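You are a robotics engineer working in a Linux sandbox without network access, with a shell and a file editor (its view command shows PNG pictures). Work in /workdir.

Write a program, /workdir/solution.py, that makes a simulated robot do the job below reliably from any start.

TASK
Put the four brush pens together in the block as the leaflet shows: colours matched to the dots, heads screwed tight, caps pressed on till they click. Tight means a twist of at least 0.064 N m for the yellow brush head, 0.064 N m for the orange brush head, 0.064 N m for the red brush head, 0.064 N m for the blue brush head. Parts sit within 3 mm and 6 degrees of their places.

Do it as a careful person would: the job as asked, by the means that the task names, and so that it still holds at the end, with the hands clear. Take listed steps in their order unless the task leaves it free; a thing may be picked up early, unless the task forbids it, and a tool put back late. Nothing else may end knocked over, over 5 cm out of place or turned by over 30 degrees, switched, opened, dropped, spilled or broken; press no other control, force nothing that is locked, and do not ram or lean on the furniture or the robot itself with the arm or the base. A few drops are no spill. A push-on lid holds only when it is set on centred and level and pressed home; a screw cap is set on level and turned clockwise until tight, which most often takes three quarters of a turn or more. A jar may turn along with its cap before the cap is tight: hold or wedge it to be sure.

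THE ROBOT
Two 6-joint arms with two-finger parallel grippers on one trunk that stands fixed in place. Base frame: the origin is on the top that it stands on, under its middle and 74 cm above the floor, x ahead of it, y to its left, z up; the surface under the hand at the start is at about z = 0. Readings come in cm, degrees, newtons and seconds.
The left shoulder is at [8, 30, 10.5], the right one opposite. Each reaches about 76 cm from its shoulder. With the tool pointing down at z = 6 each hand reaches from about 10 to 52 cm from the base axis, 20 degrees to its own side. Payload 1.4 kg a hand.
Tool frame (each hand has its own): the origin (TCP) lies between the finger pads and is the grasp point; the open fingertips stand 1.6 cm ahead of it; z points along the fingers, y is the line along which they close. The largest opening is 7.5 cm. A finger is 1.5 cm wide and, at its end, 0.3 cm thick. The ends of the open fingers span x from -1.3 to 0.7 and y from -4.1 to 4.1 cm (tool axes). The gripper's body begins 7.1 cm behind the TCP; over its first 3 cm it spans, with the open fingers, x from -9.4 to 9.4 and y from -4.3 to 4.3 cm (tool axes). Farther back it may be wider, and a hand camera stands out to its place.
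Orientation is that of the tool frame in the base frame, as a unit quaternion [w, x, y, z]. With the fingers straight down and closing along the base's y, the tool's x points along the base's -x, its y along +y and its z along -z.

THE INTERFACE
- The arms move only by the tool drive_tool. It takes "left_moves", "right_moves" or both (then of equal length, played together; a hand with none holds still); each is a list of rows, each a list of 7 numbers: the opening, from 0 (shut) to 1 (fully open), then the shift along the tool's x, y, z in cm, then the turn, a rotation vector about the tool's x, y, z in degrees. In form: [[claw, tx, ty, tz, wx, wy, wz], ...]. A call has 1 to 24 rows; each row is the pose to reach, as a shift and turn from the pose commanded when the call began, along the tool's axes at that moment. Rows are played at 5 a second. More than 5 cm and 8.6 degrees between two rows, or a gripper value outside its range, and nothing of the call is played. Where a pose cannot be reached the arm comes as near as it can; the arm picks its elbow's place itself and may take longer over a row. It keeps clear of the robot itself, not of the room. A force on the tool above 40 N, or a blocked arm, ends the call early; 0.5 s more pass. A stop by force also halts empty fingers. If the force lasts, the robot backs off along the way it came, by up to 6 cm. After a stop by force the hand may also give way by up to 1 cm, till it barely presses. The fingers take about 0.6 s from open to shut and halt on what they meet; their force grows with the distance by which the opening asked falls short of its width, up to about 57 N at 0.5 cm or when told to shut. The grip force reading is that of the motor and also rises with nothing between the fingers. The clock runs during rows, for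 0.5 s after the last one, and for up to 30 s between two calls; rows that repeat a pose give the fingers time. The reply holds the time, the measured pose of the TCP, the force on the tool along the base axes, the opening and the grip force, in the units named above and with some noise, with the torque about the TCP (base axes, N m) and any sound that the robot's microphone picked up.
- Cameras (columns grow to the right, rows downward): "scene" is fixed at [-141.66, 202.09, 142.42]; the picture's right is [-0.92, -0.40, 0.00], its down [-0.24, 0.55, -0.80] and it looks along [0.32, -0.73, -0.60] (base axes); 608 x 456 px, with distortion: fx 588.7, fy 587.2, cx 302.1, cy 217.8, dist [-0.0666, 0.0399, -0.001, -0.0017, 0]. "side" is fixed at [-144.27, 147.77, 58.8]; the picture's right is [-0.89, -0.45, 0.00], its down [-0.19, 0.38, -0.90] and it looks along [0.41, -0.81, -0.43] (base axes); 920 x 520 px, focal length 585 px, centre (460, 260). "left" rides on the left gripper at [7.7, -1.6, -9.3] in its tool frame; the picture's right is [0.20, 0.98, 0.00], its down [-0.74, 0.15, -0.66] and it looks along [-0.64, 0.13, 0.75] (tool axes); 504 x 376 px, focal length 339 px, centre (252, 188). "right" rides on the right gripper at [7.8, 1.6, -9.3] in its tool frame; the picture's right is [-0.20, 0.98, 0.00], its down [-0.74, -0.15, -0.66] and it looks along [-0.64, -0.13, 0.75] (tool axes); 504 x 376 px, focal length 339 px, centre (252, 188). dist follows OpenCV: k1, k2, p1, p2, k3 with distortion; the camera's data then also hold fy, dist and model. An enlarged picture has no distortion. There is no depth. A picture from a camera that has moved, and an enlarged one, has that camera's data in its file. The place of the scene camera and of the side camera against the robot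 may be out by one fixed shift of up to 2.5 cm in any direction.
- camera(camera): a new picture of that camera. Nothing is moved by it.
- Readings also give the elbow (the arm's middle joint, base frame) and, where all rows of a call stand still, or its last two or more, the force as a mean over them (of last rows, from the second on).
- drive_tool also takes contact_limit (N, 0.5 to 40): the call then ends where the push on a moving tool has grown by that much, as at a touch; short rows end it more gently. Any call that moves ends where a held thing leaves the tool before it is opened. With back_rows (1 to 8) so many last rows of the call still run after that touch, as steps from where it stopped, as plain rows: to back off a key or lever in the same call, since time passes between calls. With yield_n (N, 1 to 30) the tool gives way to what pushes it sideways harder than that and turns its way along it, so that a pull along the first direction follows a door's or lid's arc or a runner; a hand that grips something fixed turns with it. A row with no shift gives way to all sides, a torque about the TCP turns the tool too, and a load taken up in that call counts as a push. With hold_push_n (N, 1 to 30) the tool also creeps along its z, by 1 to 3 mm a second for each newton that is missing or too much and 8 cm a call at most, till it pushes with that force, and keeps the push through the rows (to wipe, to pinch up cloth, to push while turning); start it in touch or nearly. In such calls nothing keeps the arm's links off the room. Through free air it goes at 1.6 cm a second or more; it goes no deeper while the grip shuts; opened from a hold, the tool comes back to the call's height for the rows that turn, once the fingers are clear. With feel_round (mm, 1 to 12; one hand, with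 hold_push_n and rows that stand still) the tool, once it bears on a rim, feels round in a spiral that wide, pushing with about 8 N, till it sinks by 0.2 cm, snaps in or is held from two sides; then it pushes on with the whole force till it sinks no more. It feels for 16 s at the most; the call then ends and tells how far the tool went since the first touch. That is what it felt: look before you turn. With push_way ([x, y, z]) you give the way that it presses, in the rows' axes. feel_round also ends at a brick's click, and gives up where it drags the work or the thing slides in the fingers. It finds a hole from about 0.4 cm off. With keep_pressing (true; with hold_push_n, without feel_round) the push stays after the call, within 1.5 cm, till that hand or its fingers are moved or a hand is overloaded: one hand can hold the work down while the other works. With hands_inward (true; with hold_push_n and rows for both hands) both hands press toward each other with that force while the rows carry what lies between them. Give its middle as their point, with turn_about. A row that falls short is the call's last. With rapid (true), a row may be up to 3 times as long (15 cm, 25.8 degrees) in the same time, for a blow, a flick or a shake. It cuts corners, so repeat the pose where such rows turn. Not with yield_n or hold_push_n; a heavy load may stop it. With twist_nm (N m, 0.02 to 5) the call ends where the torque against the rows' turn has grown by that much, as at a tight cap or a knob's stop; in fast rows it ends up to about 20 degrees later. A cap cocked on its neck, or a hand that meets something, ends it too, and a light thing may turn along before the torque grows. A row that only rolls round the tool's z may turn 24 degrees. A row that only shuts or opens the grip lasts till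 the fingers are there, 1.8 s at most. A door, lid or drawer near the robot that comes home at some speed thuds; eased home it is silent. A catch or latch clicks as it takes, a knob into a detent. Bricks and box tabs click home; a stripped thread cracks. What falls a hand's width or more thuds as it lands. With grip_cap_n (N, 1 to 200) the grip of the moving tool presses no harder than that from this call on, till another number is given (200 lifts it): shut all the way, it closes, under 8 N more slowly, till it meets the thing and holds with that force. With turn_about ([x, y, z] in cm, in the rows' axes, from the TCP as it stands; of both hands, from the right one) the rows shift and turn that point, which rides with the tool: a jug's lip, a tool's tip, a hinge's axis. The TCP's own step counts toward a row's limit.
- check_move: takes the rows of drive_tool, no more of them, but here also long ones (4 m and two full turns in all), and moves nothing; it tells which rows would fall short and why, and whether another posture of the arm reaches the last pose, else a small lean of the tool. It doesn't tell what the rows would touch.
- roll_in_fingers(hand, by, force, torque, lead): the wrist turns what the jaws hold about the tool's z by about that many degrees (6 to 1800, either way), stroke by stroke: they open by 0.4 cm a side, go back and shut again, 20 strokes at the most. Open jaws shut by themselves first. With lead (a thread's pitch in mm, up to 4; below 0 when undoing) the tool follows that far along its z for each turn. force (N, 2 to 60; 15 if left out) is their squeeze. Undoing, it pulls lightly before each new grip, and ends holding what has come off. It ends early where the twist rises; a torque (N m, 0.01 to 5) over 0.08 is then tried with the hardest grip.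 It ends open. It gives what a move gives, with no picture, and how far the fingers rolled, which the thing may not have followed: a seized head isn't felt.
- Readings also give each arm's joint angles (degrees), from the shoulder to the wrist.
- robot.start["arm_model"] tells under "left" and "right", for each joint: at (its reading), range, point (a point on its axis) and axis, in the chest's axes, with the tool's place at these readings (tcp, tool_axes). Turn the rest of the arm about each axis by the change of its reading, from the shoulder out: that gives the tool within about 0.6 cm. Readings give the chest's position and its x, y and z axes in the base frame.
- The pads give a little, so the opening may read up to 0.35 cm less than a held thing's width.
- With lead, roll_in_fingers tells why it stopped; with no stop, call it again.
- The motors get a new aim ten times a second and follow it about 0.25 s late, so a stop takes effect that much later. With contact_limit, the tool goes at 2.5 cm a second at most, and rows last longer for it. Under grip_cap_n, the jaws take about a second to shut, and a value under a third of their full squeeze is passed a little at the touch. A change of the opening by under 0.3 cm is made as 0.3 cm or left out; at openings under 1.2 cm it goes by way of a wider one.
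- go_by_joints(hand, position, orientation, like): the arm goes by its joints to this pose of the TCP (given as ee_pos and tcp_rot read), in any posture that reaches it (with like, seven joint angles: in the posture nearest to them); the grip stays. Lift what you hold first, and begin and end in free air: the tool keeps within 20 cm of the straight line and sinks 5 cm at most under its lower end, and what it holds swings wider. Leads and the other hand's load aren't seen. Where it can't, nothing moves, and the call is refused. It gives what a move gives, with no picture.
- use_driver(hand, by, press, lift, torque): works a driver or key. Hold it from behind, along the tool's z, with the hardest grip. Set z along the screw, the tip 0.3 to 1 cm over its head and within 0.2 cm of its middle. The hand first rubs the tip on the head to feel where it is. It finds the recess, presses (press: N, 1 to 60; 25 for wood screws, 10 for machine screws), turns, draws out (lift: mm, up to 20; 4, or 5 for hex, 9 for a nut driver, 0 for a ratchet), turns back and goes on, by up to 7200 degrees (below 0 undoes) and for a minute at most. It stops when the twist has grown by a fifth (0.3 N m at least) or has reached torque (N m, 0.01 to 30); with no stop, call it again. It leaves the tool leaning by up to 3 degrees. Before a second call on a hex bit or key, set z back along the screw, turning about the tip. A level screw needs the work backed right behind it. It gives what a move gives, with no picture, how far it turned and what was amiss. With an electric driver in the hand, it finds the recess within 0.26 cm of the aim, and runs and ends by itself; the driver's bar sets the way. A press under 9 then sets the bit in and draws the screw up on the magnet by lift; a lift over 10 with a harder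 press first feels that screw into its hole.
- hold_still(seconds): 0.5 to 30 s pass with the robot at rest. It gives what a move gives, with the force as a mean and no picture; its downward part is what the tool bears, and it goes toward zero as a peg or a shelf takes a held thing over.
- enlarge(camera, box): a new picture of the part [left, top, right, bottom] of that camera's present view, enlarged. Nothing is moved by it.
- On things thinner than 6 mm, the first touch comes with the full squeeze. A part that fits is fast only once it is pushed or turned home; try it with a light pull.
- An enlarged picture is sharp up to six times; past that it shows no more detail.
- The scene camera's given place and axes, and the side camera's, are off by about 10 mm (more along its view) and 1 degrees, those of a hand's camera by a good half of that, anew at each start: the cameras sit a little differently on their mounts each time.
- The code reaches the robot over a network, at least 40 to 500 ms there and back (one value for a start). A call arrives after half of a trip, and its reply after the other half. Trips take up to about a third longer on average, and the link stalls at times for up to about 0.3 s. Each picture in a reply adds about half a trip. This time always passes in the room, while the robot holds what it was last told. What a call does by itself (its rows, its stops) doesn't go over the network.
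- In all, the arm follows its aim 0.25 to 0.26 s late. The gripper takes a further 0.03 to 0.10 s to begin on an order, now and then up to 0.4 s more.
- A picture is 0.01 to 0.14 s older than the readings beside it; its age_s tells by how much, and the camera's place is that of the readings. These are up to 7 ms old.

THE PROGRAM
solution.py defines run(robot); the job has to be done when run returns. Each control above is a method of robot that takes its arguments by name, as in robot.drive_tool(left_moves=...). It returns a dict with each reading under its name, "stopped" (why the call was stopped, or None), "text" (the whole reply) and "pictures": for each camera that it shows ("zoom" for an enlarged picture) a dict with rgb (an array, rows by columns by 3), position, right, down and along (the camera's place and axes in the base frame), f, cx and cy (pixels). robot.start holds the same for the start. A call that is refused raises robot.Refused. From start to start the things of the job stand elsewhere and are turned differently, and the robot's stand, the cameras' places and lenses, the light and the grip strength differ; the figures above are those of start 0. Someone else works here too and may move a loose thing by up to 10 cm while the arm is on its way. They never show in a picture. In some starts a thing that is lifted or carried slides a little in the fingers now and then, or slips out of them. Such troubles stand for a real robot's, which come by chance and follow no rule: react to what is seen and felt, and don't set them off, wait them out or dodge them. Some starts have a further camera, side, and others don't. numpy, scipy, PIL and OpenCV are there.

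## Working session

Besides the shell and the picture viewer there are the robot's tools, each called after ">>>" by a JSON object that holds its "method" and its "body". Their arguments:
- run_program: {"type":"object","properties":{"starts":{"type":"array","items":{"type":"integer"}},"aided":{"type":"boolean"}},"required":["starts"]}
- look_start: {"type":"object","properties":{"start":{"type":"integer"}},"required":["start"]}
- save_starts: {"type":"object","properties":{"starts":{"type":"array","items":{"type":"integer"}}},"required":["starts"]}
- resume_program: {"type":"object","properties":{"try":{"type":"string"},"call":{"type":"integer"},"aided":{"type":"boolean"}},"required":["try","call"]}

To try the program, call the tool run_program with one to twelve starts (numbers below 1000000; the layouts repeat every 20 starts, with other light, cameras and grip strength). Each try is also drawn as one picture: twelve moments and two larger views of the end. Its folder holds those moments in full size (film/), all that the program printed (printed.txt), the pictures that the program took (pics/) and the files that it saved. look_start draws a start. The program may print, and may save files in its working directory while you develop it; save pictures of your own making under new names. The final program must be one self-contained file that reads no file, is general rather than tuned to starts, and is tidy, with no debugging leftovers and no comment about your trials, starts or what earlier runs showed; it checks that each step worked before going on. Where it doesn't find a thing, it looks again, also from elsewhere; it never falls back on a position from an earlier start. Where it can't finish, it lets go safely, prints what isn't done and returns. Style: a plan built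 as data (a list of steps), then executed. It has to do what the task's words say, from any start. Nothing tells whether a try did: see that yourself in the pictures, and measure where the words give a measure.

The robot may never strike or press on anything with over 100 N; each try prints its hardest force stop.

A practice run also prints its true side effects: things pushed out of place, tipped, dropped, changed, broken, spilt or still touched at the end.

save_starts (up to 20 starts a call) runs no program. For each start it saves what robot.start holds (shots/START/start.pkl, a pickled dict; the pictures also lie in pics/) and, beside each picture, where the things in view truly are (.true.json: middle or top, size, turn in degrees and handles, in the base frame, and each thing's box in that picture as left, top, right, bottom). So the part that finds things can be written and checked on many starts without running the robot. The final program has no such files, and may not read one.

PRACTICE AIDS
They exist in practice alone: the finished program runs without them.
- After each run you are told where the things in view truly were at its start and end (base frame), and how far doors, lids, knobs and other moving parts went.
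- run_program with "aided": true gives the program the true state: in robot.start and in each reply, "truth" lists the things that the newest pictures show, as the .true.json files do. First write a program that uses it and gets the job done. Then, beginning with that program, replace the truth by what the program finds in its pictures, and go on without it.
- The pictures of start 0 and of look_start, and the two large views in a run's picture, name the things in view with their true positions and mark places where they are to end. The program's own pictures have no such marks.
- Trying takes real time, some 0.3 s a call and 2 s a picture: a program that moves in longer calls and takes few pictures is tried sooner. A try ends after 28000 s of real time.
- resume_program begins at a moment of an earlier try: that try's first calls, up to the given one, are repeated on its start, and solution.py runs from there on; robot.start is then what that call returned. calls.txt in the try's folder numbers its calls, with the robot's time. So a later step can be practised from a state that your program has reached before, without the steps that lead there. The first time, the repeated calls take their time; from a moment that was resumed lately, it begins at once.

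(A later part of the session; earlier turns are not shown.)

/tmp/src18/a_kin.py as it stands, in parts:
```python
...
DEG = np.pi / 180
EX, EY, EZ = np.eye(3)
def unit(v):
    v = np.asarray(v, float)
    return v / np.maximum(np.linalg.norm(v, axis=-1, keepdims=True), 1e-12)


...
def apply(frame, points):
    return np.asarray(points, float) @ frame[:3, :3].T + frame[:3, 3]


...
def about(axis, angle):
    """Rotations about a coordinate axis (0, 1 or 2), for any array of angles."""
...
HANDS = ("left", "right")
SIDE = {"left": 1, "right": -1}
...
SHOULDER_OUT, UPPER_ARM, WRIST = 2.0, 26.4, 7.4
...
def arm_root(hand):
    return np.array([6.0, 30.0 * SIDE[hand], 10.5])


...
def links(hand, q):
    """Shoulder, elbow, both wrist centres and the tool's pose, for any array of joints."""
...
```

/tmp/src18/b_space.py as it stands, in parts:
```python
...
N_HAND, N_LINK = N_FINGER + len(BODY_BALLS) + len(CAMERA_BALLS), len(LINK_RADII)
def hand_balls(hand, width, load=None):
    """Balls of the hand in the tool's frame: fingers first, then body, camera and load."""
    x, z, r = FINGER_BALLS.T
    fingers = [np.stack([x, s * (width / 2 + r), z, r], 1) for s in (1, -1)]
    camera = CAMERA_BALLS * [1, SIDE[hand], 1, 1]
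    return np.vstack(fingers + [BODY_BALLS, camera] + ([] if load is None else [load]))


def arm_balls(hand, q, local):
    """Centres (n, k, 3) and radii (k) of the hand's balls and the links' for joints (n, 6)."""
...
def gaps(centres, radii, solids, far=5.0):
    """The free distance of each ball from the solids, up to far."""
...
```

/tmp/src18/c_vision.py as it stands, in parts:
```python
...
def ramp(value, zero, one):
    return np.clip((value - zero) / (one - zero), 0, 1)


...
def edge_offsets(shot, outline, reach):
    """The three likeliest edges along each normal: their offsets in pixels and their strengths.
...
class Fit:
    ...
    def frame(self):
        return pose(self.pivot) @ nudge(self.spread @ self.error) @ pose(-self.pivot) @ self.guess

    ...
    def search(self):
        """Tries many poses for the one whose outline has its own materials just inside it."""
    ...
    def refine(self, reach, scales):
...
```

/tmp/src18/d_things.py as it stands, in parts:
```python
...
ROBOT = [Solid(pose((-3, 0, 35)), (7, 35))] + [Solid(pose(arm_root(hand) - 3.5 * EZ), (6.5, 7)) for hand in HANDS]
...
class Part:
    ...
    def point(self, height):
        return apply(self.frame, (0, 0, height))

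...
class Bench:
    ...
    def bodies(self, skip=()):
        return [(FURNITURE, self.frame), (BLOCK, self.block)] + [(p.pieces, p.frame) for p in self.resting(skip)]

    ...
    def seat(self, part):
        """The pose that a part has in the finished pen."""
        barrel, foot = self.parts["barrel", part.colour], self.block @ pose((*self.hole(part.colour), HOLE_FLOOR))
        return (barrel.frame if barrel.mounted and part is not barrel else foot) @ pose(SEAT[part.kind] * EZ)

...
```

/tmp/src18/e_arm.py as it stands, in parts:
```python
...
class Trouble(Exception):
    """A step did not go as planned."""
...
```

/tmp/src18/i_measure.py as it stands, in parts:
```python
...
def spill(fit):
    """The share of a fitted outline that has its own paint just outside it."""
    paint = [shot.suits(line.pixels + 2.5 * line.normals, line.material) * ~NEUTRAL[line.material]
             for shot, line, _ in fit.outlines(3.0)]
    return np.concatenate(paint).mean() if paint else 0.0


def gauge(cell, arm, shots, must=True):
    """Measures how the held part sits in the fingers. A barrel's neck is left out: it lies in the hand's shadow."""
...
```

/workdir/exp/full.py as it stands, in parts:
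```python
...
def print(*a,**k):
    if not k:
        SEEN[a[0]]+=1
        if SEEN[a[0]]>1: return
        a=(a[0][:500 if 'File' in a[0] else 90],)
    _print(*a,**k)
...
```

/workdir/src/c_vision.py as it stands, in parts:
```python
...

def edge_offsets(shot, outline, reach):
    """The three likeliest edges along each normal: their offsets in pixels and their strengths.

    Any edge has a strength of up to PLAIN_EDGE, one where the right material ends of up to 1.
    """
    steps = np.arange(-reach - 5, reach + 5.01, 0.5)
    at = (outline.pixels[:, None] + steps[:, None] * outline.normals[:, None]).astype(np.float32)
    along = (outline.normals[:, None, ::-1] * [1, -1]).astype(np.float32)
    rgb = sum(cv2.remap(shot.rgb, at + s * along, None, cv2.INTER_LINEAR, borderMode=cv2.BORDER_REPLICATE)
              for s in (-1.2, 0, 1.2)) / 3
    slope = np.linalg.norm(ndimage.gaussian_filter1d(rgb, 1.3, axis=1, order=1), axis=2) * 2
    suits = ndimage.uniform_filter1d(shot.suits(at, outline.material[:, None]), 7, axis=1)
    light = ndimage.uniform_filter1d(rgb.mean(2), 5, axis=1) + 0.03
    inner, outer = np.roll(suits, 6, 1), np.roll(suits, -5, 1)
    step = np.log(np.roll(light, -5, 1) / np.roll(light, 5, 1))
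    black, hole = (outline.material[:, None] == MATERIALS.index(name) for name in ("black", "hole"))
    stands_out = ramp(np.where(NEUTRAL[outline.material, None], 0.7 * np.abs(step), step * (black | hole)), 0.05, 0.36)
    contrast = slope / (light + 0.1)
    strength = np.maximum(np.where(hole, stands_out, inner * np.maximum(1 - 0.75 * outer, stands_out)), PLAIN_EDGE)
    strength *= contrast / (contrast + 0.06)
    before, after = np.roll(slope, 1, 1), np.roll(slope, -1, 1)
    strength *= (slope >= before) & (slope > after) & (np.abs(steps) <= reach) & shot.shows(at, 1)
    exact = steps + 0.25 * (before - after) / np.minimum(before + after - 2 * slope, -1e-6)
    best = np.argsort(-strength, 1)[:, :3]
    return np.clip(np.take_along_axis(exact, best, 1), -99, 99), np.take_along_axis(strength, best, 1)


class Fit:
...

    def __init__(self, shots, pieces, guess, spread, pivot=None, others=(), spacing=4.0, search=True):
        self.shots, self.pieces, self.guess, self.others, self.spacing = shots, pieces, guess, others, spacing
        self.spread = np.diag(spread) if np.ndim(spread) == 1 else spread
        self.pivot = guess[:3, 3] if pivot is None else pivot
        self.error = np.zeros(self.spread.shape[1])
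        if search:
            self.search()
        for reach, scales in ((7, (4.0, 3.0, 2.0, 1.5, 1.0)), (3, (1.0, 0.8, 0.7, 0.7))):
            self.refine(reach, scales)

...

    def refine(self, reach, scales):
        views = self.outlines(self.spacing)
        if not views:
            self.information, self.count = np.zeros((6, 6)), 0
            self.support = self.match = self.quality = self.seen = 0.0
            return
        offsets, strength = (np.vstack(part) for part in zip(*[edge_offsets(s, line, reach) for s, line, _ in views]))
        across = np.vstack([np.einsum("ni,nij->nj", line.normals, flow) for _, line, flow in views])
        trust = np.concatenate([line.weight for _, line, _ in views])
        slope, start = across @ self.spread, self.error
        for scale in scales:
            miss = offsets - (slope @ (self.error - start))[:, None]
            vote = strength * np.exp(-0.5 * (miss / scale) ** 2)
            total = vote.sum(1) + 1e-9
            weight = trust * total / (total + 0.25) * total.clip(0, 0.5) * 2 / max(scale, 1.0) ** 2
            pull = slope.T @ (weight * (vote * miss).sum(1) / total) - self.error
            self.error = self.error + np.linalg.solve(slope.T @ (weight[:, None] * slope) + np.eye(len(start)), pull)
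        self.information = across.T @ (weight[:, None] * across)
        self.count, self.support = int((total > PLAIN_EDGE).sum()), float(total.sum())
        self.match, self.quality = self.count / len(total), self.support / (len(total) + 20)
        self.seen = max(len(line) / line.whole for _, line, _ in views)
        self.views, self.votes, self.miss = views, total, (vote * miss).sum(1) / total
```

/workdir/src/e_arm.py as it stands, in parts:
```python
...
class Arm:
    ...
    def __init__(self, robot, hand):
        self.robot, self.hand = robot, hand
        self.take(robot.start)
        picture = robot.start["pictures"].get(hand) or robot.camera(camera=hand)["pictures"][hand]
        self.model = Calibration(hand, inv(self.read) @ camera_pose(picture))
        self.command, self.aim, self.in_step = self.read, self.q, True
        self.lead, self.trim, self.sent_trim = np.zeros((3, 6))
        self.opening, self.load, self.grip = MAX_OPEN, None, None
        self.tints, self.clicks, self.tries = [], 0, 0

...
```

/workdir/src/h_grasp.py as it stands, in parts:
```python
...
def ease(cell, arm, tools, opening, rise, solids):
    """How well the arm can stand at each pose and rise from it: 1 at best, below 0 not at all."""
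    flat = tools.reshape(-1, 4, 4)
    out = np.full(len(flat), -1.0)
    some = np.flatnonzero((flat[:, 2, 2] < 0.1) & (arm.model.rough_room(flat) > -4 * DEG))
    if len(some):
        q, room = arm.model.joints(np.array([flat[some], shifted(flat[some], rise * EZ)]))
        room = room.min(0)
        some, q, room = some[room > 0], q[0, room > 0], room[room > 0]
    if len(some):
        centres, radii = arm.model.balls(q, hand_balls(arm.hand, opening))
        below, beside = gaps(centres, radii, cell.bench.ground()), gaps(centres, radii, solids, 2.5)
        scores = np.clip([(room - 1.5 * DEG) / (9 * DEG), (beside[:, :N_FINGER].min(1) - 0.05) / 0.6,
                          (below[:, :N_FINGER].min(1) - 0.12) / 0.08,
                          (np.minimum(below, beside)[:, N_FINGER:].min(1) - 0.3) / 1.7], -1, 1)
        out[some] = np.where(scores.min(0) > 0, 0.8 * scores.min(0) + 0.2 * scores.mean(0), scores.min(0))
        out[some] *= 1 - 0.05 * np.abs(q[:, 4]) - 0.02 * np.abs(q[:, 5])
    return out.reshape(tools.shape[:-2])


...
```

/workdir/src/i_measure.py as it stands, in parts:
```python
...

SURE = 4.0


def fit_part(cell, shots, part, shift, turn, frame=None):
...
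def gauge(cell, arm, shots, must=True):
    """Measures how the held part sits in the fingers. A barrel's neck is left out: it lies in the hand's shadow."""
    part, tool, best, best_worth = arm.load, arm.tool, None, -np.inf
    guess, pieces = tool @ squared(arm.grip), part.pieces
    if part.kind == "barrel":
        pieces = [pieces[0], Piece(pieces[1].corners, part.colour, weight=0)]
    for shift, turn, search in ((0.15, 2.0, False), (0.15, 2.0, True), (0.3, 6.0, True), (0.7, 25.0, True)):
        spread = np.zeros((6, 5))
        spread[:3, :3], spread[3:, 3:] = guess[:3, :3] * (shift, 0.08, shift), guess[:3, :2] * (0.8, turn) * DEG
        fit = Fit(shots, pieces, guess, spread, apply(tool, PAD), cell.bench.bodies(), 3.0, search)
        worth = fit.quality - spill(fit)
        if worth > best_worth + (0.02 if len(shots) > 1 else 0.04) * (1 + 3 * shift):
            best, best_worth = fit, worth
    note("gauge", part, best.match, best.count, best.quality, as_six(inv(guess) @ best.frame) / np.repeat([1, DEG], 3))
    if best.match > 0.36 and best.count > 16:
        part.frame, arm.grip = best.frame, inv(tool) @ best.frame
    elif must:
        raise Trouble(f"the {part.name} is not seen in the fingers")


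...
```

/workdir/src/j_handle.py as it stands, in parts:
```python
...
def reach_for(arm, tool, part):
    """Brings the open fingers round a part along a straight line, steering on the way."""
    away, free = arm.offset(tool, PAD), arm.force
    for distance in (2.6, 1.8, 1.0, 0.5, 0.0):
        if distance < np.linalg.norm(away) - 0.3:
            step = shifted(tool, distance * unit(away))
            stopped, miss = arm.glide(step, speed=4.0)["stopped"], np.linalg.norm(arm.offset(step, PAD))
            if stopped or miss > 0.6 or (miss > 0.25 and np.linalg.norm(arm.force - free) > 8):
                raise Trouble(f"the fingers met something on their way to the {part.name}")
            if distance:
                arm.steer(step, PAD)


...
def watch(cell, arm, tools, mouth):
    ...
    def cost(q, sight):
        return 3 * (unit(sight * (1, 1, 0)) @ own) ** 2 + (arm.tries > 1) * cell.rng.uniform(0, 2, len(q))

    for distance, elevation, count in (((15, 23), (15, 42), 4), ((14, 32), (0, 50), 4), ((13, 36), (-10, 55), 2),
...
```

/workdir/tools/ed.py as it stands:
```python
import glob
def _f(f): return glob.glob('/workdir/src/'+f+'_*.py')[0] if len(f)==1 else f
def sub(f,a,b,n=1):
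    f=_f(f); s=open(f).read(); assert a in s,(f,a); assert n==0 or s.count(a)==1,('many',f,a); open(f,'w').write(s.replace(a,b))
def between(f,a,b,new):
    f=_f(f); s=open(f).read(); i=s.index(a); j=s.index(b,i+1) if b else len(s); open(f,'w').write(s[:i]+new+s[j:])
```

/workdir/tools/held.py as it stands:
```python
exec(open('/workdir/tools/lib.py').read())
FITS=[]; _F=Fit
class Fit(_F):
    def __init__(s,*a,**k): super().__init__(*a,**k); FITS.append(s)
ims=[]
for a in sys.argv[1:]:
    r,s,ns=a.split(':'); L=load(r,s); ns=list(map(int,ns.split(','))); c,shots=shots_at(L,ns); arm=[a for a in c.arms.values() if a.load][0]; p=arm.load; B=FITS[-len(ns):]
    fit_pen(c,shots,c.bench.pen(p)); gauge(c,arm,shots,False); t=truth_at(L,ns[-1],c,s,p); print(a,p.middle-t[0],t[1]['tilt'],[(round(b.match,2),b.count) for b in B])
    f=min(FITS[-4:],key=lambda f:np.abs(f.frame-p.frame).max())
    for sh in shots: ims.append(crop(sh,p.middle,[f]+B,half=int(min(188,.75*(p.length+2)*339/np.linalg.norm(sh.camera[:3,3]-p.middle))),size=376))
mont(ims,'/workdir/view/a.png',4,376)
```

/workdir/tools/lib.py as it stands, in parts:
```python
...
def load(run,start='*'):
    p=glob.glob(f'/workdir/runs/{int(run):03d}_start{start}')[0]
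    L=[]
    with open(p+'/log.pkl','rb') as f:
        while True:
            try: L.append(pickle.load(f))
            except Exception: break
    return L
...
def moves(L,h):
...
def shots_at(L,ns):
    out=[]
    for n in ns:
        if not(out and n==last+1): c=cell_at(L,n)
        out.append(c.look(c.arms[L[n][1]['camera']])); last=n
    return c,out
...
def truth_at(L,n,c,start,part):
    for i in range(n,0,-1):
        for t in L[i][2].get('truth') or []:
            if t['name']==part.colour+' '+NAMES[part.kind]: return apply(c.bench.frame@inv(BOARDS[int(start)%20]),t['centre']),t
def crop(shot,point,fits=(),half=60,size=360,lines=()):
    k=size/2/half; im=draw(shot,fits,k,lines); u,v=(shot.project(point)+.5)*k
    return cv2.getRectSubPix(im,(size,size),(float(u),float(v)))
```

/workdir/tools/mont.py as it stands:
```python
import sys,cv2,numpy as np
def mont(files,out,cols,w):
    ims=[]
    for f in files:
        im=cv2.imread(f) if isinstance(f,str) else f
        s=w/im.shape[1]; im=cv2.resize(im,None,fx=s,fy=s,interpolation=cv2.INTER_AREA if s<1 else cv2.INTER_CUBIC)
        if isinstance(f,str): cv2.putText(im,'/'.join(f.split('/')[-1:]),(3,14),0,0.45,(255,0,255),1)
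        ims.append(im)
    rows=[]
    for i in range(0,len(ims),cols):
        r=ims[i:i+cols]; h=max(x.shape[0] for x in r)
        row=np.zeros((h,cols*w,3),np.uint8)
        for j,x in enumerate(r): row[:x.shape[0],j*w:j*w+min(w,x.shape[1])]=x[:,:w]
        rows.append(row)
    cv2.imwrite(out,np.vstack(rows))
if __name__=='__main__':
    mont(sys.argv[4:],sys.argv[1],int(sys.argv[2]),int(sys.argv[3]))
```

```bash
cd /workdir && grep -c "would meet" runs/01[678]*/notes.txt | grep -v ":0"; grep -h "TEXT" runs/018*/notes.txt | sed 's/^#[0-9]* t[0-9]* c[0-9]* //; s/[0-9.]\+/N/g' | cut -c1-170 | sort | uniq -c | sort -rn | head -20; sed -n 60,123p src/b_space.py; python tools/held.py 18:56:142,143 18:56:151,152 18:56:162,163 18:56:170,171
```

```text
runs/017_start39/notes.txt:3
runs/018_start51/notes.txt:5
     40 TEXT drive_tool heard: snap
      4 TEXT drive_tool right hand out of reach, approached as far as the arm can: row N (row N: the arm would meet the robot's body; short by N cm and N degrees)
      2 TEXT drive_tool stopped in row N (left hand): the held thing left the tool; the commanded pose is now the measured one
      1 TEXT drive_tool stopped in row N (right hand): the held thing left the tool; the commanded pose is now the measured one
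      1 TEXT drive_tool left hand out of reach, approached as far as the arm can: row N (row N: the arm would meet the robot's body; short by N cm and N degrees)
      1 TEXT drive_tool left hand out of reach, approached as far as the arm can: row N (row N: joint N at its end (N is at the shoulder); short by N cm and N degrees)
      1 TEXT drive_tool heard: thud stopped in row N (right hand): the held thing left the tool; the commanded pose is now the measured one
        half = self.half[[0, -2, -1]] + grow
        a, b = (-half - start) / way, (half - start) / way
        near, far = np.minimum(a, b).max(-1), np.maximum(a, b).min(-1)
        return (near < far) & (far > 0) & (near < 1)


def gaps(centres, radii, solids, far=5.0):
    """The free distance of each ball from the solids, up to far."""
    points = centres.reshape(-1, 3)
    size = np.broadcast_to(radii, centres.shape[:-1]).ravel()
    gap = np.full(len(points), far)
    for solid in solids:
        near = np.flatnonzero(np.abs(points[:, 1] - solid.centre[1]) < solid.extent[1] + size + gap)
        reach = (size + gap)[near, None]
        near = near[(np.abs(points[near] - solid.centre) < solid.extent + reach).all(1)]
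        gap[near] = np.minimum(gap[near], solid.distance(points[near]) - size[near])
    return gap.reshape(centres.shape[:-1])


def ball_gaps(centres, radii, others, other_radii):
    """The least distance between each set of balls and one other set."""
    squares = (centres ** 2).sum(-1)[..., None] + (others ** 2).sum(-1) - 2 * centres @ others.T
    return (np.sqrt(np.maximum(squares, 0)) - radii[:, None] - other_radii).min((-1, -2))


def balls_block(eye, points, centres, radii):
    """Whether any ball lies on the line of sight from an eye to each point."""
    way = points - eye
    to_ball = centres - np.asarray(eye)[..., None, :]
    t = np.clip((to_ball * way[:, None]).sum(-1) / (way ** 2).sum(-1)[:, None], 0, 1)
    return (np.linalg.norm(to_ball - t[..., None] * way[:, None], axis=-1) < radii).any(1)


def joint_line(a, b, step=2.0 * DEG):
    count = int(np.ceil(np.abs(b - a).max() / step)) + 1
    return a + np.linspace(0, 1, max(count, 2))[:, None] * (b - a)


def find_path(start, goal, free, rng):
    """Corner points of a free path in joint space (two growing trees), or None."""
    def clear(a, b):
        line = joint_line(a, b)
        return free(line[::5]).all() and free(line).all()

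    def samples(count):
        centres = start + rng.uniform(-0.5, 1.5, (count, 1)).clip(0, 1) * (goal - start)
        scatter = rng.normal((0, -15, 0, -10, 0, 0), (22, 18, 22, 30, 28, 28), (count, 6)) * DEG
        q = np.clip(centres + scatter * rng.uniform(0.15, 1.5, (count, 1)), LOW + 6 * DEG, HIGH - 6 * DEG)
        q = q[(q[:, 2] > 32 * DEG) & free(q)]
        return q[np.argsort(np.linalg.norm(q - start, axis=1) + np.linalg.norm(q - goal, axis=1))]

    if clear(start, goal):
        return [start, goal]
    trees = ([[start]], [[goal]])
    for sample in itertools.chain.from_iterable(samples(120) for _ in range(4)):
        grown = []
        for tree in trees:
            nearest = sorted(tree[1:], key=lambda path: np.abs(path[-1] - sample).max())[:2]
            grown.append(next((path + [sample] for path in tree[:1] + nearest if clear(path[-1], sample)), None))
            if grown[-1]:
                tree.append(grown[-1])
        if all(grown):
            return grown[0] + grown[1][-2::-1]
    return None
gauge red barrel 0.70 124 0.34 [ 0.22 -0.07  0.08 -0.4  -0.77  0.  ]
18:56:142,143 [-0.01  0.03  0.1 ] 0 [(0.95, 270), (0.94, 319)]
gauge red barrel 0.81 85 0.44 [ 0.45  0.04 -0.04  0.17 -1.45  0.  ]
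18:56:151,152 [0.34 0.   0.05] 1 [(0.97, 322), (0.94, 286)]
gauge red barrel 0.73 130 0.39 [ 0.01  0.06 -0.38  0.76 -3.47 -0.  ]
18:56:162,163 [ 0.16 -0.01 -0.44] 2 [(0.94, 299), (0.93, 313)]
gauge red barrel 0.84 108 0.43 [ 0.13  0.1   0.02  0.7  -0.85 -0.  ]
18:56:170,171 [ 0.16  0.02 -0.39] 5 [(0.93, 315), (0.94, 296)]
```

View /workdir/view/a.png

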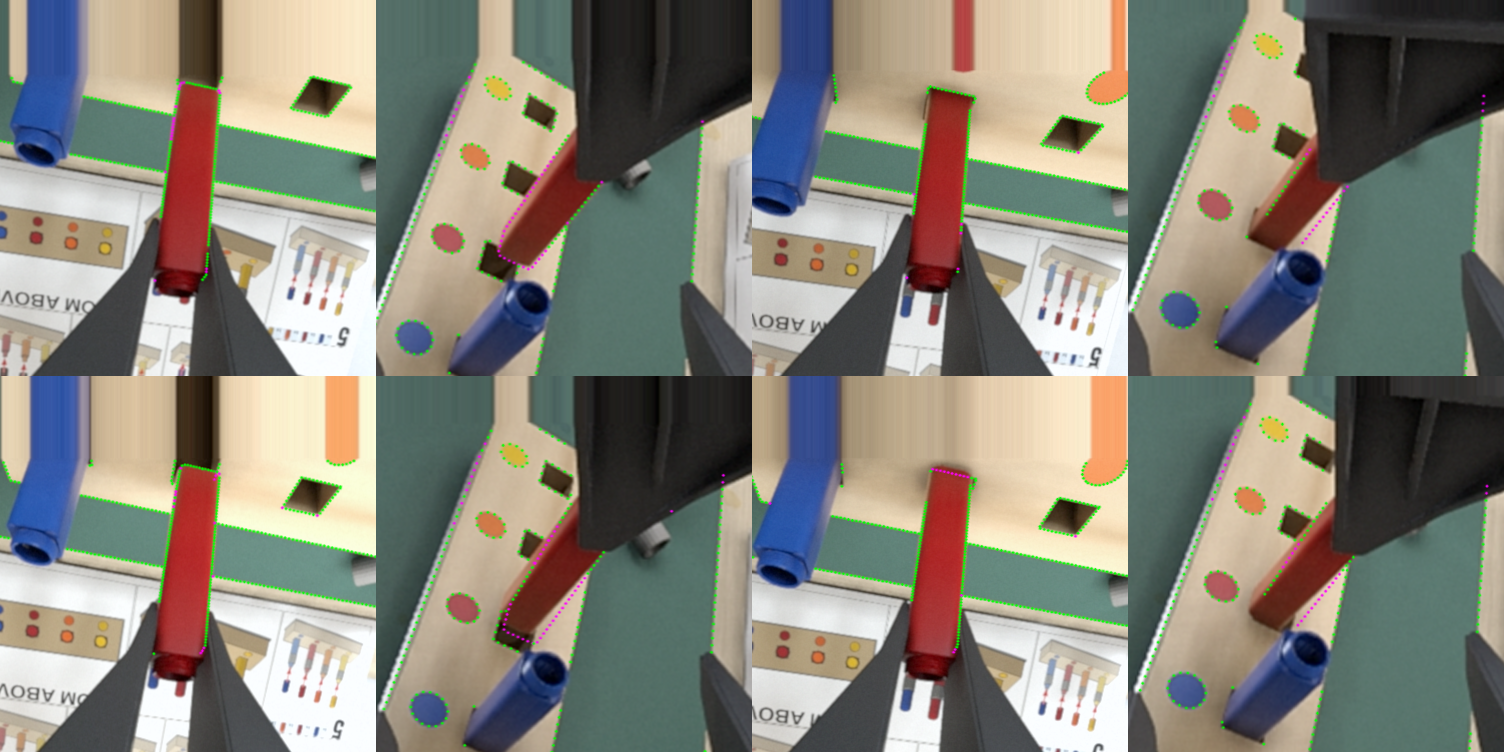

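```bash
cd /workdir && sed -n 1,58p src/b_space.py; sed -n 75,160p src/a_kin.py
```

```text
# --------------------------------------------------------------- free space
# An arm is a set of balls; the bench is a list of boxes and cylinders.

MAX_OPEN = 7.5
FINGER_BALLS = np.array([  # tool x, tool z, radius
    (x, z, radius) for z, radius, front, back, count in (
        (1.35, 0.18, 0.42, -0.5, 2), (0.7, 0.21, 0.45, -1.0, 3), (0.0, 0.26, 0.4, -1.55, 3),
        (-0.9, 0.33, 0.33, -2.3, 4), (-2.0, 0.5, 0.2, -3.2, 4), (-3.3, 0.75, -0.1, -4.2, 4),
        (-4.8, 1.0, -0.35, -5.3, 4), (-6.2, 1.15, -0.5, -8.3, 4)) for x in np.linspace(front, back, count)])
BODY_BALLS = np.array(  # tool x, y, z, radius
    [(x, y, -8.1, 1.15) for x in (-8.4, -6.4, -4.4, -2.4, -0.5) for y in (-3.2, 0.0, 3.2) if y or x in (-8.4, -0.5)]
    + [(-4.4, 0.0, z, 3.2) for z in (-11.0, -14.0, -17.5)] + [(-8.2, 0.0, -10.3, 1.5)])
CAMERA_BALLS = np.array([(8.7, -1.8, -10.7, 1.8), (6.0, -1.3, -11.4, 0.8), (4.0, -1.0, -11.7, 0.8),
                         (2.0, -0.7, -12.0, 0.8), (0.0, -0.3, -12.2, 0.8)])
LINK_RADII = (4.0, 3.6, 4.0, 3.6, 3.6, 3.8, 4.2, 5.5, 4.8)
N_FINGER = 2 * len(FINGER_BALLS)
N_HAND, N_LINK = N_FINGER + len(BODY_BALLS) + len(CAMERA_BALLS), len(LINK_RADII)


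def hand_balls(hand, width, load=None):
    """Balls of the hand in the tool's frame: fingers first, then body, camera and load."""
    x, z, r = FINGER_BALLS.T
    fingers = [np.stack([x, s * (width / 2 + r), z, r], 1) for s in (1, -1)]
    camera = CAMERA_BALLS * [1, SIDE[hand], 1, 1]
    return np.vstack(fingers + [BODY_BALLS, camera] + ([] if load is None else [load]))


def arm_balls(hand, q, local):
    """Centres (n, k, 3) and radii (k) of the hand's balls and the links' for joints (n, 6)."""
    shoulder, elbow, wrist, knuckle, tool = links(hand, q)
    on_hand = local[:, :3] @ np.swapaxes(tool[:, :3, :3], 1, 2) + tool[:, None, :3, 3]
    motor = (about(2, q[:, 0]) @ about(1, q[:, 1:4].sum(1) - np.pi))[:, :, 0]
    crook = elbow + 6.0 * (about(2, q[:, 0]) @ about(1, q[:, 1:3].sum(1) - np.pi / 2))[:, :, 2]
    centres = [knuckle + 5.6 * motor, (wrist + knuckle) / 2, wrist]
    centres += [wrist + t * (crook - wrist) for t in (0.2, 0.4, 0.6, 0.8)]
    centres += [elbow + t * (shoulder - elbow) for t in (0.0, 0.25)]
    return np.concatenate([on_hand, np.stack(centres, 1)], 1), np.concatenate([local[:, 3], LINK_RADII])


class Solid:
    """A box (three half sizes) or a cylinder along z (radius, half length) about its frame."""

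    def __init__(self, frame, half):
        self.centre, self.axes, self.half = frame[:3, 3], frame[:3, :3], np.asarray(half, float)
        self.extent = np.abs(self.axes) @ self.half[[0, -2, -1]]

    def distance(self, points):
        local = np.abs((points - self.centre) @ self.axes)
        if len(self.half) == 2:
            local = np.stack([np.hypot(local[..., 0], local[..., 1]), local[..., 2]], -1)
        over = local - self.half
        return np.linalg.norm(np.maximum(over, 0), axis=-1) + np.minimum(over.max(-1), 0)

    def blocks(self, eye, points, grow=0.0):
        """Whether its bounding box lies between the eye and each point."""
        start, way = (eye - self.centre) @ self.axes, (points - eye) @ self.axes


# -------------------------------------------------------------- kinematics
# Joints: swing, shoulder, elbow, wrist pitch, wrist side swing, roll.

HANDS = ("left", "right")
SIDE = {"left": 1, "right": -1}
OTHER = {"left": "right", "right": "left"}
DOWN = np.diag([-1.0, 1.0, -1.0])
SHOULDER_OUT, UPPER_ARM, WRIST = 2.0, 26.4, 7.4
FOREARM, FOREARM_BEND = np.hypot(24.5, 6.0), np.arctan2(6.0, 24.5)
WRIST_TO_TCP = np.array([4.4, 0.0, 16.63])
LOW = np.array([-148, -88, 2, -88, -88, -118]) * DEG
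HIGH = np.array([148, 118, 175, 88, 88, 118]) * DEG


def arm_root(hand):
    return np.array([6.0, 30.0 * SIDE[hand], 10.5])


def joints_from_reading(hand, angles):
    a, s = np.asarray(angles) * DEG, SIDE[hand]
    return np.array([-s * a[0], a[1], a[3], a[4], s * (a[5] - np.pi / 2), s * a[6]])


def reading_from_joints(hand, q):
    s = SIDE[hand]
    return [float(a / DEG) for a in (-s * q[0], q[1], 0, q[2], q[3], s * q[4] + np.pi / 2, s * q[5])]


def links(hand, q):
    """Shoulder, elbow, both wrist centres and the tool's pose, for any array of joints."""
    q = np.asarray(q, float)
    out = np.stack([np.cos(q[..., 0]), np.sin(q[..., 0]), 0 * q[..., 0]], -1)

    def along(angle):
        return out * np.sin(angle)[..., None] + EZ * np.cos(angle)[..., None]

    pitch = q[..., 1] + q[..., 2] + q[..., 3]
    shoulder = arm_root(hand) + SHOULDER_OUT * out
    elbow = shoulder + UPPER_ARM * along(q[..., 1])
    wrist = elbow + FOREARM * along(q[..., 1] + q[..., 2] - FOREARM_BEND)
    knuckle = wrist + WRIST * along(pitch)
    axes = about(2, q[..., 0]) @ about(1, pitch - np.pi) @ about(0, q[..., 4]) @ about(2, q[..., 5]) @ DOWN
    return shoulder, elbow, wrist, knuckle, pose(knuckle + axes @ WRIST_TO_TCP, axes)


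def forward(hand, q):
    return links(hand, q)[-1]


def levers(hand, q, point):
    """How far a point of the tool moves for each radian of each joint: (6, 3)."""
    places = (forward(hand, q + 1e-5 * np.eye(7, 6)) @ np.append(point, 1))[:, :3]
    return (places[:6] - places[6]) / 1e-5


def solve(hand, tool):
    """Joints for any array of tool poses, and the room (radians) that they leave to their limits."""
    axes = tool[..., :3, :3]
    knuckle = tool[..., :3, 3] - axes @ WRIST_TO_TCP - arm_root(hand)
    swing = np.arctan2(knuckle[..., 1], knuckle[..., 0])
    m = about(2, -swing) @ axes @ DOWN
    side = -np.arcsin(np.clip(m[..., 1, 2], -1, 1))
    pitch = np.arctan2(m[..., 0, 2], m[..., 2, 2]) + np.pi
    roll = np.arctan2(m[..., 1, 0], m[..., 1, 1])
    out = np.hypot(knuckle[..., 0], knuckle[..., 1]) - SHOULDER_OUT - WRIST * np.sin(pitch)
    up = knuckle[..., 2] - WRIST * np.cos(pitch)
    cosine = (out ** 2 + up ** 2 - UPPER_ARM ** 2 - FOREARM ** 2) / (2 * UPPER_ARM * FOREARM)
    bend = np.arccos(np.clip(cosine, -1, 1))
    shoulder = np.arctan2(out, up) - np.arctan2(FOREARM * np.sin(bend), UPPER_ARM + FOREARM * np.cos(bend))
    elbow = bend + FOREARM_BEND
    q = np.stack([swing, shoulder, elbow, pitch - shoulder - elbow, side, roll], -1)
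    room = np.minimum(q - LOW, HIGH - q).min(-1)
    return q, np.minimum(room, (bend - 15 * DEG) / 2 - np.maximum(cosine - 1, 0))


def reading_pose(reply, hand):
    w, x, y, z = reply[hand + "_tcp_rot"]
    return pose(reply[hand + "_ee_pos"], Rotation.from_quat([x, y, z, w]).as_matrix())


def quaternion(axes):
    x, y, z, w = Rotation.from_matrix(axes).as_quat()
    return [float(w), float(x), float(y), float(z)]
```

```bash
cd /workdir && cat > /tmp/t.py <<'EOF'
exec(open('/workdir/tools/lib.py').read())
import re
OK=[]
for d in sorted(glob.glob('/workdir/runs/01[678]_start*')):
    r,s=re.findall(r'\d+',d); L=load(r,s)
    for h in HANDS:
        for i,Q,q,rep,k in moves(L,h):
            if 'would meet' in rep['text']:
                row=int(re.search(r'\(row (\d+)',rep['text'])[1]); c,rad=arm_balls(h,Q[row][None],hand_balls(h,rep[h+'_grip_width'])); c=c[0]
                j=np.argsort(c[:,0]-rad)[:3]
                print(r,s,i,h,(Q[row]/DEG).round(),[(int(x)-N_HAND,c[x].round(1),rad[x]) for x in j],re.search('short by.*?cm',rep['text'])[0],'model gap %.1f'%gaps(c,rad,ROBOT).min())
            else:
                c,rad=arm_balls(h,Q,hand_balls(h,rep[h+'_grip_width'])); OK.append(c[:,N_HAND-5]*[1,SIDE[h],1])
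    del L
OK=np.vstack(OK); np.save('/tmp/camok.npy',OK)
for y in range(-10,50,5):
    print(y,[(z,OK[m,0].min().round(1)) for z in range(0,30,4) for m in [(abs(OK[:,1]-y)<2.5)&(abs(OK[:,2]-z)<2)] if m.any()])
EOF
python /tmp/t.py; python - <<'EOF'
import cv2,glob
import numpy as np
a=[cv2.imread(f) for f in ('/workdir/start0/pics/000_side.png','/workdir/shots/0/pics/000_side.png')]
print([x is not None and x.shape for x in a], glob.glob('/workdir/shots/0/pics/*'))
EOF
```

```text
017 39 900 left [ 57.  -6. 139.  69. -10.  22.] [(7, array([ 5.6, 29.5, 36.8]), 5.5), (8, array([ 6. , 30. , 30.2]), 4.8), (6, array([ 9.9, 35.9, 37.8]), 4.2)] short by 0.5 cm model gap 0.8
017 39 1047 left [-66. -14. 134.  74.  27.  -2.] [(7, array([ 4.1, 34.2, 36.1]), 5.5), (8, array([ 4.8, 32.7, 29.7]), 4.8), (6, array([ 7.1, 27.6, 38.8]), 4.2)] short by 0.3 cm model gap 3.3
017 39 1049 left [-66. -14. 134.  74.  27.  -2.] [(7, array([ 4.1, 34.2, 36.1]), 5.5), (8, array([ 4.8, 32.7, 29.7]), 4.8), (6, array([ 7.1, 27.6, 38.8]), 4.2)] short by 0.2 cm model gap 3.3
018 51 1159 left [ 18.  -6. 131.  79. -37. -15.] [(7, array([ 5.2, 29.7, 36.7]), 5.5), (8, array([ 5.9, 30. , 30.2]), 4.8), (6, array([12.3, 32. , 38.8]), 4.2)] short by 1.1 cm model gap 4.3
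018 51 1242 right [ 75. -28. 152.  57. -31.  84.] [(7, array([  3.4, -39.9,  33.9]), 5.5), (8, array([  4.2, -37. ,  28. ]), 4.8), (6, array([  5.3, -32.7,  36.1]), 4.2)] short by 0.3 cm model gap 2.8
018 51 1246 right [ 76. -26. 153.  54. -31.  83.] [(7, array([  3.7, -39.2,  34.3]), 5.5), (8, array([  4.4, -36.4,  28.3]), 4.8), (6, array([  5.5, -31.8,  36. ]), 4.2)] short by 0.7 cm model gap 2.7
018 51 1255 right [ 74. -28. 151.  57. -29.  83.] [(7, array([  3.2, -39.9,  33.9]), 5.5), (8, array([  4. , -36.9,  28. ]), 4.8), (6, array([  5.2, -32.7,  36.2]), 4.2)] short by 0.4 cm model gap 2.9
018 51 1259 right [ 75. -26. 152.  55. -29.  83.] [(7, array([  3.5, -39.3,  34.2]), 5.5), (8, array([  4.2, -36.5,  28.3]), 4.8), (6, array([  5.4, -32.1,  36.1]), 4.2)] short by 0.7 cm model gap 3.0
-10 [(4, 19.5), (8, 6.5), (12, 5.7), (16, 3.1), (20, 1.4), (24, 0.2), (28, 12.2)]
-5 [(4, 11.0), (8, 8.6), (12, 8.6), (16, 6.4), (20, 8.7), (24, 9.8), (28, 8.3)]
0 [(4, 18.2), (8, 8.6), (12, 8.9), (16, 7.9), (20, 8.2), (24, 9.7), (28, 8.6)]
5 [(4, 9.3), (8, 7.3), (12, 7.8), (16, 3.7), (20, 8.3), (24, 8.6), (28, 8.8)]
10 [(4, 10.1), (8, 10.3), (12, 2.0), (16, 3.7), (20, 6.1), (24, 5.0), (28, 9.9)]
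15 [(4, 11.3), (8, 5.7), (12, 1.9), (16, 2.9), (20, 3.1), (24, 3.9), (28, 9.9)]
20 [(4, 13.9), (8, 11.7), (12, 2.9), (16, 3.7), (20, 6.1), (24, 6.3), (28, -4.9)]
25 [(4, 14.1), (8, 12.9), (12, 13.2), (16, 11.2), (20, 7.0), (24, 6.3), (28, 13.5)]
30 [(4, 31.1), (8, 16.6), (12, 14.6), (16, 11.9), (20, 10.9), (24, 11.1), (28, 12.3)]
35 [(4, 21.0), (8, 17.1), (12, 13.0), (16, 11.7), (20, 9.0), (24, 9.1), (28, 12.6)]
40 [(8, 9.3), (12, 5.4), (16, 6.3), (20, 8.8), (24, 13.6), (28, 13.4)]
45 [(4, 36.7), (8, 36.4), (12, 8.7), (16, 8.2), (20, 10.3), (24, 12.3), (28, 26.1)]
[(520, 920, 3), (520, 920, 3)] ['/workdir/shots/0/pics/000_scene.png', '/workdir/shots/0/pics/000_left.json', '/workdir/shots/0/pics/000_left.png', '/workdir/shots/0/pics/000_side.true.json', '/workdir/shots/0/pics/000_scene.json', '/workdir/shots/0/pics/000_scene.true.json', '/workdir/shots/0/pics/000_right.true.json', '/workdir/shots/0/pics/000_right.png', '/workdir/shots/0/pics/000_left.true.json', '/workdir/shots/0/pics/000_side.json', '/workdir/shots/0/pics/000_right.json', '/workdir/shots/0/pics/000_side.png']
```

```bash
cd /workdir && cat > /tmp/t.py <<'EOF'
exec(open('/workdir/tools/lib.py').read())
import re
OK=[]
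def feats(h,Q,w):
    c,rad=arm_balls(h,Q,hand_balls(h,w)); sh,el,*_=links(h,Q); c=c[:,:N_HAND+1]; rad=rad[:N_HAND+1]
    G=[gaps(c,rad,[ROBOT[0]],30.),gaps(c,rad,ROBOT[1:],30.)]
    t=np.clip(((c-sh[:,None])*(el-sh)[:,None]).sum(2)/UPPER_ARM**2,0,1); G.append(np.linalg.norm(c-sh[:,None]-t[...,None]*(el-sh)[:,None],axis=2)-rad)
    return np.array([g.min(1) for g in G]).T,[g.argmin(1)[0]-N_HAND for g in G],np.einsum('nji,nj->ni',about(2,Q[:,0]),c[:,N_HAND-5]-arm_root(h)),c[0,N_HAND-5]
for d in sorted(glob.glob('/workdir/runs/01[678]_start*')):
    r,s=re.findall(r'\d+',d); L=load(r,s)
    for h in HANDS:
        for i,Q,q,rep,k in moves(L,h):
            if 'would meet' in rep['text']:
                row=int(re.search(r'\(row (\d+)',rep['text'])[1])
                print(r,s,i,h,(Q[row]/DEG).round(),*feats(h,Q[row][None],rep[h+'_grip_width']),re.search('short by.*?cm',rep['text'])[0])
            else: OK.append(feats(h,Q,rep[h+'_grip_width'])[0].min(0))
    del L
OK=np.array(OK); print(np.sort(OK,0)[[0,1,2,3,5,10,20,50,100,200]].T)
EOF
python /tmp/t.py
```

```text
017 39 900 left [ 57.  -6. 139.  69. -10.  22.] [[27.26  0.85  6.84]] [-5, -77, -57] [[ 6.03 -7.46  7.05]] [15.55 30.92 17.55] short by 0.5 cm
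017 39 1047 left [-66. -14. 134.  74.  27.  -2.] [[9.37 3.25 2.33]] [0, -37, -5] [[3.71 1.56 8.7 ]] [ 8.93 27.24 19.2 ] short by 0.3 cm
017 39 1049 left [-66. -14. 134.  74.  27.  -2.] [[9.37 3.25 2.33]] [0, -37, -5] [[3.71 1.56 8.7 ]] [ 8.93 27.24 19.2 ] short by 0.2 cm
018 51 1159 left [ 18.  -6. 131.  79. -37. -15.] [[22.65  4.35  3.19]] [-49, -65, -5] [[ 5.29 -2.35 10.58]] [11.75 29.38 21.08] short by 1.1 cm
018 51 1242 right [ 75. -28. 152.  57. -31.  84.] [[7.07 2.78 7.47]] [0, -19, -17] [[ 10.06 -14.05   8.74]] [ 22.13 -23.8   19.24] short by 0.3 cm
018 51 1246 right [ 76. -26. 153.  54. -31.  83.] [[6.94 2.68 7.6 ]] [0, -19, -17] [[ 10.06 -14.03   7.71]] [ 22.07 -23.69  18.21] short by 0.7 cm
018 51 1255 right [ 74. -28. 151.  57. -29.  83.] [[7.39 2.9  7.53]] [0, -17, -17] [[ 10.08 -14.07   8.49]] [ 22.28 -24.12  18.99] short by 0.4 cm
018 51 1259 right [ 75. -26. 152.  55. -29.  83.] [[7.18 2.98 7.74]] [0, -17, -17] [[ 10.14 -14.05   7.74]] [ 22.22 -23.92  18.24] short by 0.7 cm
[[0.52 0.9  1.07 1.17 1.55 2.19 2.67 3.38 3.74 4.96]
 [0.09 0.09 0.09 0.11 0.4  0.66 0.84 1.26 1.85 2.61]
 [1.18 2.26 2.71 3.26 3.69 4.59 4.88 5.52 6.14 6.98]]
```

```bash
cd /workdir && cat > /tmp/p.py <<'EOF'
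import sys; sys.path.insert(0,'/workdir/tools')
from ed import *
sub('e','self.tints, self.clicks, self.tries = [], 0, 0','self.tints, self.shunned, self.clicks, self.tries = [], [], 0, 0')
sub('j','''                raise Trouble(f"the fingers met something''','''                arm.shunned.append(arm.q)
                raise Trouble(f"the fingers met something''')
sub('h','''    return out.reshape(tools.shape[:-2])''','''        for shunned in arm.shunned[-3:]:
            out[some] *= np.clip(np.abs(q - shunned).max(1) / (40 * DEG), 0.4, 1)
    return out.reshape(tools.shape[:-2])''')
sub('j','''        return 3 * (unit(sight * (1, 1, 0)) @ own) ** 2 + (arm.tries > 1) * cell.rng.uniform(0, 2, len(q))
''','''        alike, steep = (unit(sight * (1, 1, 0)) @ own) ** 2, np.maximum(-sight[:, 2] - 0.5, 0)
        return 3 * alike + 4 * steep + (arm.tries > 1) * cell.rng.uniform(0, 2, len(q))
''')
sub('c','def edge_offsets(shot, outline, reach):','def edge_offsets(shot, outline, reach, gloss):')
sub('c','''one where the right material ends of up to 1.
''','''one where the right material ends of up to 1.
    A glossy thing takes on other colours near its outline: there a step in brightness has one of up to gloss.
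''')
sub('c','''    strength *= contrast / (contrast + 0.06)
''','''    strength = np.maximum(strength, gloss * (1 - outer) * ramp(np.abs(step), 0.05, 0.36)) * contrast / (contrast + 0.06)
''')
sub('c','spacing=4.0, search=True):','spacing=4.0, search=True, gloss=0.0):')
sub('c','self.refine(reach, scales)','self.refine(reach, scales, gloss)')
sub('c','def refine(self, reach, scales):','def refine(self, reach, scales, gloss):')
sub('c','offsets, strength = (np.vstack(part) for part in zip(*[edge_offsets(s, line, reach) for s, line, _ in views]))','offsets, strength = np.concatenate([edge_offsets(shot, line, reach, gloss) for shot, line, _ in views], 1)')
sub('i','cell.bench.bodies(), 3.0, search)','cell.bench.bodies(), 3.0, search, GLOSS)')
sub('i','SURE = 4.0\n','SURE = 4.0\nGLOSS = 0.0\n')
EOF
python /tmp/p.py; cat > tools/gaugecmp.py <<'EOF'
exec(open('/workdir/tools/lib.py').read())
import re
def note(*a): pass
R=[]; kind=sys.argv[1]
for a in sys.argv[2:]:
    r,s=a.split(':'); L=load(r,s); k=0
    for l in open(f'/workdir/runs/0{r}_start{s}/notes.txt'):
        m=re.match(r'#(\d+) .*(?:line up|reached) (\w+) '+kind,l)
        if ' grip ' in l: k=0
        if not m or k>5: continue
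        k+=1
        n=int(m[1]); ns=[i for i in range(n-3,n+1) if L[i][0]=='camera' and all(x[0] in('camera','enlarge') for x in L[i:n+1])]
        c,shots=shots_at(L,ns); arm=[a for a in c.arms.values() if a.load][0]; p=arm.load; t=truth_at(L,n,c,s,p); g=arm.grip; o=[]
        for GLOSS in (0,.5,.8):
            arm.grip=g; gauge(c,arm,shots,False); o.append(p.middle-t[0])
        R.append(o); e=np.linalg.norm(o,axis=1)
        if e.max()>.22: print(s,n,m[2],e)
R=np.array(R); print(kind,len(R),np.sqrt((R**2).mean(0))*10)
EOF
export OMP_NUM_THREADS=1; python tools/gaugecmp.py barrel 18:56 18:57 18:54 18:50 18:44 > /tmp/o1 & python tools/gaugecmp.py barrel 17:22 17:29 17:31 18:61 > /tmp/o2; wait; cat /tmp/o1 /tmp/o2
```

```text
56 152 red [0.34 0.32 0.39]
56 155 red [0.35 0.36 0.35]
56 160 red [0.36 0.38 0.38]
56 163 red [0.47 0.39 0.39]
56 171 red [0.42 0.4  0.36]
barrel 58 [[0.97 0.38 1.04]
 [0.97 0.37 0.95]
 [0.98 0.37 0.95]]
22 191 orange [0.32 0.32 0.31]
22 205 orange [0.26 0.26 0.21]
22 222 orange [0.32 0.32 0.31]
22 296 yellow [0.36 0.36 0.36]
22 310 yellow [0.28 0.27 0.11]
22 327 yellow [0.41 0.41 0.41]
22 341 yellow [0.3  0.3  0.31]
29 199 red [0.22 0.24 0.24]
61 87 blue [0.23 0.1  0.11]
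61 96 blue [0.23 0.1  0.1 ]
barrel 64 [[1.21 0.68 0.88]
 [1.18 0.55 0.84]
 [1.11 0.52 0.81]]
```

```bash
cd /workdir && cat > /tmp/t.py <<'EOF'
exec(open('/workdir/tools/lib.py').read())
FITS=[]; _F=Fit
class Fit(_F):
    def __init__(s,*a,**k): super().__init__(*a,**k); FITS.append(s)
ims=[]; GLOSS=.8
for r,s,ns in ((18,56,(151,152)),(17,22,(190,191)),(17,22,(295,296))):
    L=load(r,s)
    c,shots=shots_at(L,ns); arm=[a for a in c.arms.values() if a.load][0]; p=arm.load; B=FITS[-len(ns):]
    gauge(c,arm,shots,False); t=truth_at(L,ns[-1],c,s,p)
    for f in FITS[-4:]: print(round(f.quality,3),round(spill(f),3),len(f.votes),apply(f.frame,4.3*EZ)-t[0],f.frame[:3,3]-c.bench.seat(p)[:3,3],f.error)
    f=min(FITS[-4:],key=lambda f:np.abs(f.frame-p.frame).max())
    for F in (FITS[-4],f):
        for sh in shots: ims.append(crop(sh,p.point(2.5),[F],half=70,size=380))
mont(ims,'/workdir/view/a.png',4,380)
EOF
python /tmp/t.py
```

```text
gauge red barrel 0.82 87 0.47 [ 0.4   0.03 -0.22 -0.07 -0.46 -0.  ]
0.426 0.028 124 [ 0.   -0.01  0.02] [0.06 0.01 2.02] [ 0.03  0.03 -0.48 -0.42  0.02]
0.442 0.018 113 [0.29 0.   0.06] [0.51 0.03 2.06] [ 1.32  0.25 -0.18  0.09 -1.03]
0.432 0.021 118 [ 0.12 -0.    0.09] [0.58 0.03 2.11] [-0.36 -0.23 -0.03  0.55 -0.86]
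0.472 0.011 106 [ 0.37  0.   -0.13] [0.47 0.04 1.87] [ 0.5   0.43 -0.31 -0.09 -0.02]
gauge orange barrel 0.94 137 0.49 [ 0.22  0.12 -0.06  0.75 -0.66  0.  ]
0.493 0.024 146 [ 0.27  0.13 -0.1 ] [0.17 0.06 2.7 ] [ 0.92  0.38 -0.39  0.93 -0.33]
0.491 0.019 147 [ 0.25  0.12 -0.1 ] [0.13 0.04 2.7 ] [ 0.91  0.39 -0.38  0.7  -0.17]
0.518 0.028 146 [ 0.28  0.14 -0.11] [0.21 0.09 2.69] [ 0.44  0.32 -0.2   1.23 -0.18]
0.506 0.028 146 [ 0.28  0.14 -0.11] [0.2  0.08 2.69] [ 0.2   0.38 -0.09  1.12 -0.04]
poor look left 0.75 167 0.75 166
block? 0.60 82 0.90 84 0.80 [ 0.01  0.01  0.   -0.   -0.    0.  ]
gauge yellow barrel 0.95 142 0.49 [ 0.1   0.2   0.06  0.57 -0.58  0.  ]
0.491 0.0 149 [ 0.35  0.09 -0.04] [-0.01  0.22  2.76] [ 0.21  1.64  0.4   0.72 -0.29]
0.491 0.0 149 [ 0.35  0.09 -0.04] [-0.01  0.22  2.76] [ 0.18  1.61  0.41  0.79 -0.33]
0.492 0.0 150 [ 0.35  0.09 -0.03] [0.02 0.23 2.77] [ 0.04  1.55  0.22  0.92 -0.17]
0.5 0.0 149 [ 0.35  0.09 -0.02] [0.03 0.24 2.78] [ 0.01  1.5   0.1   1.03 -0.05]
```

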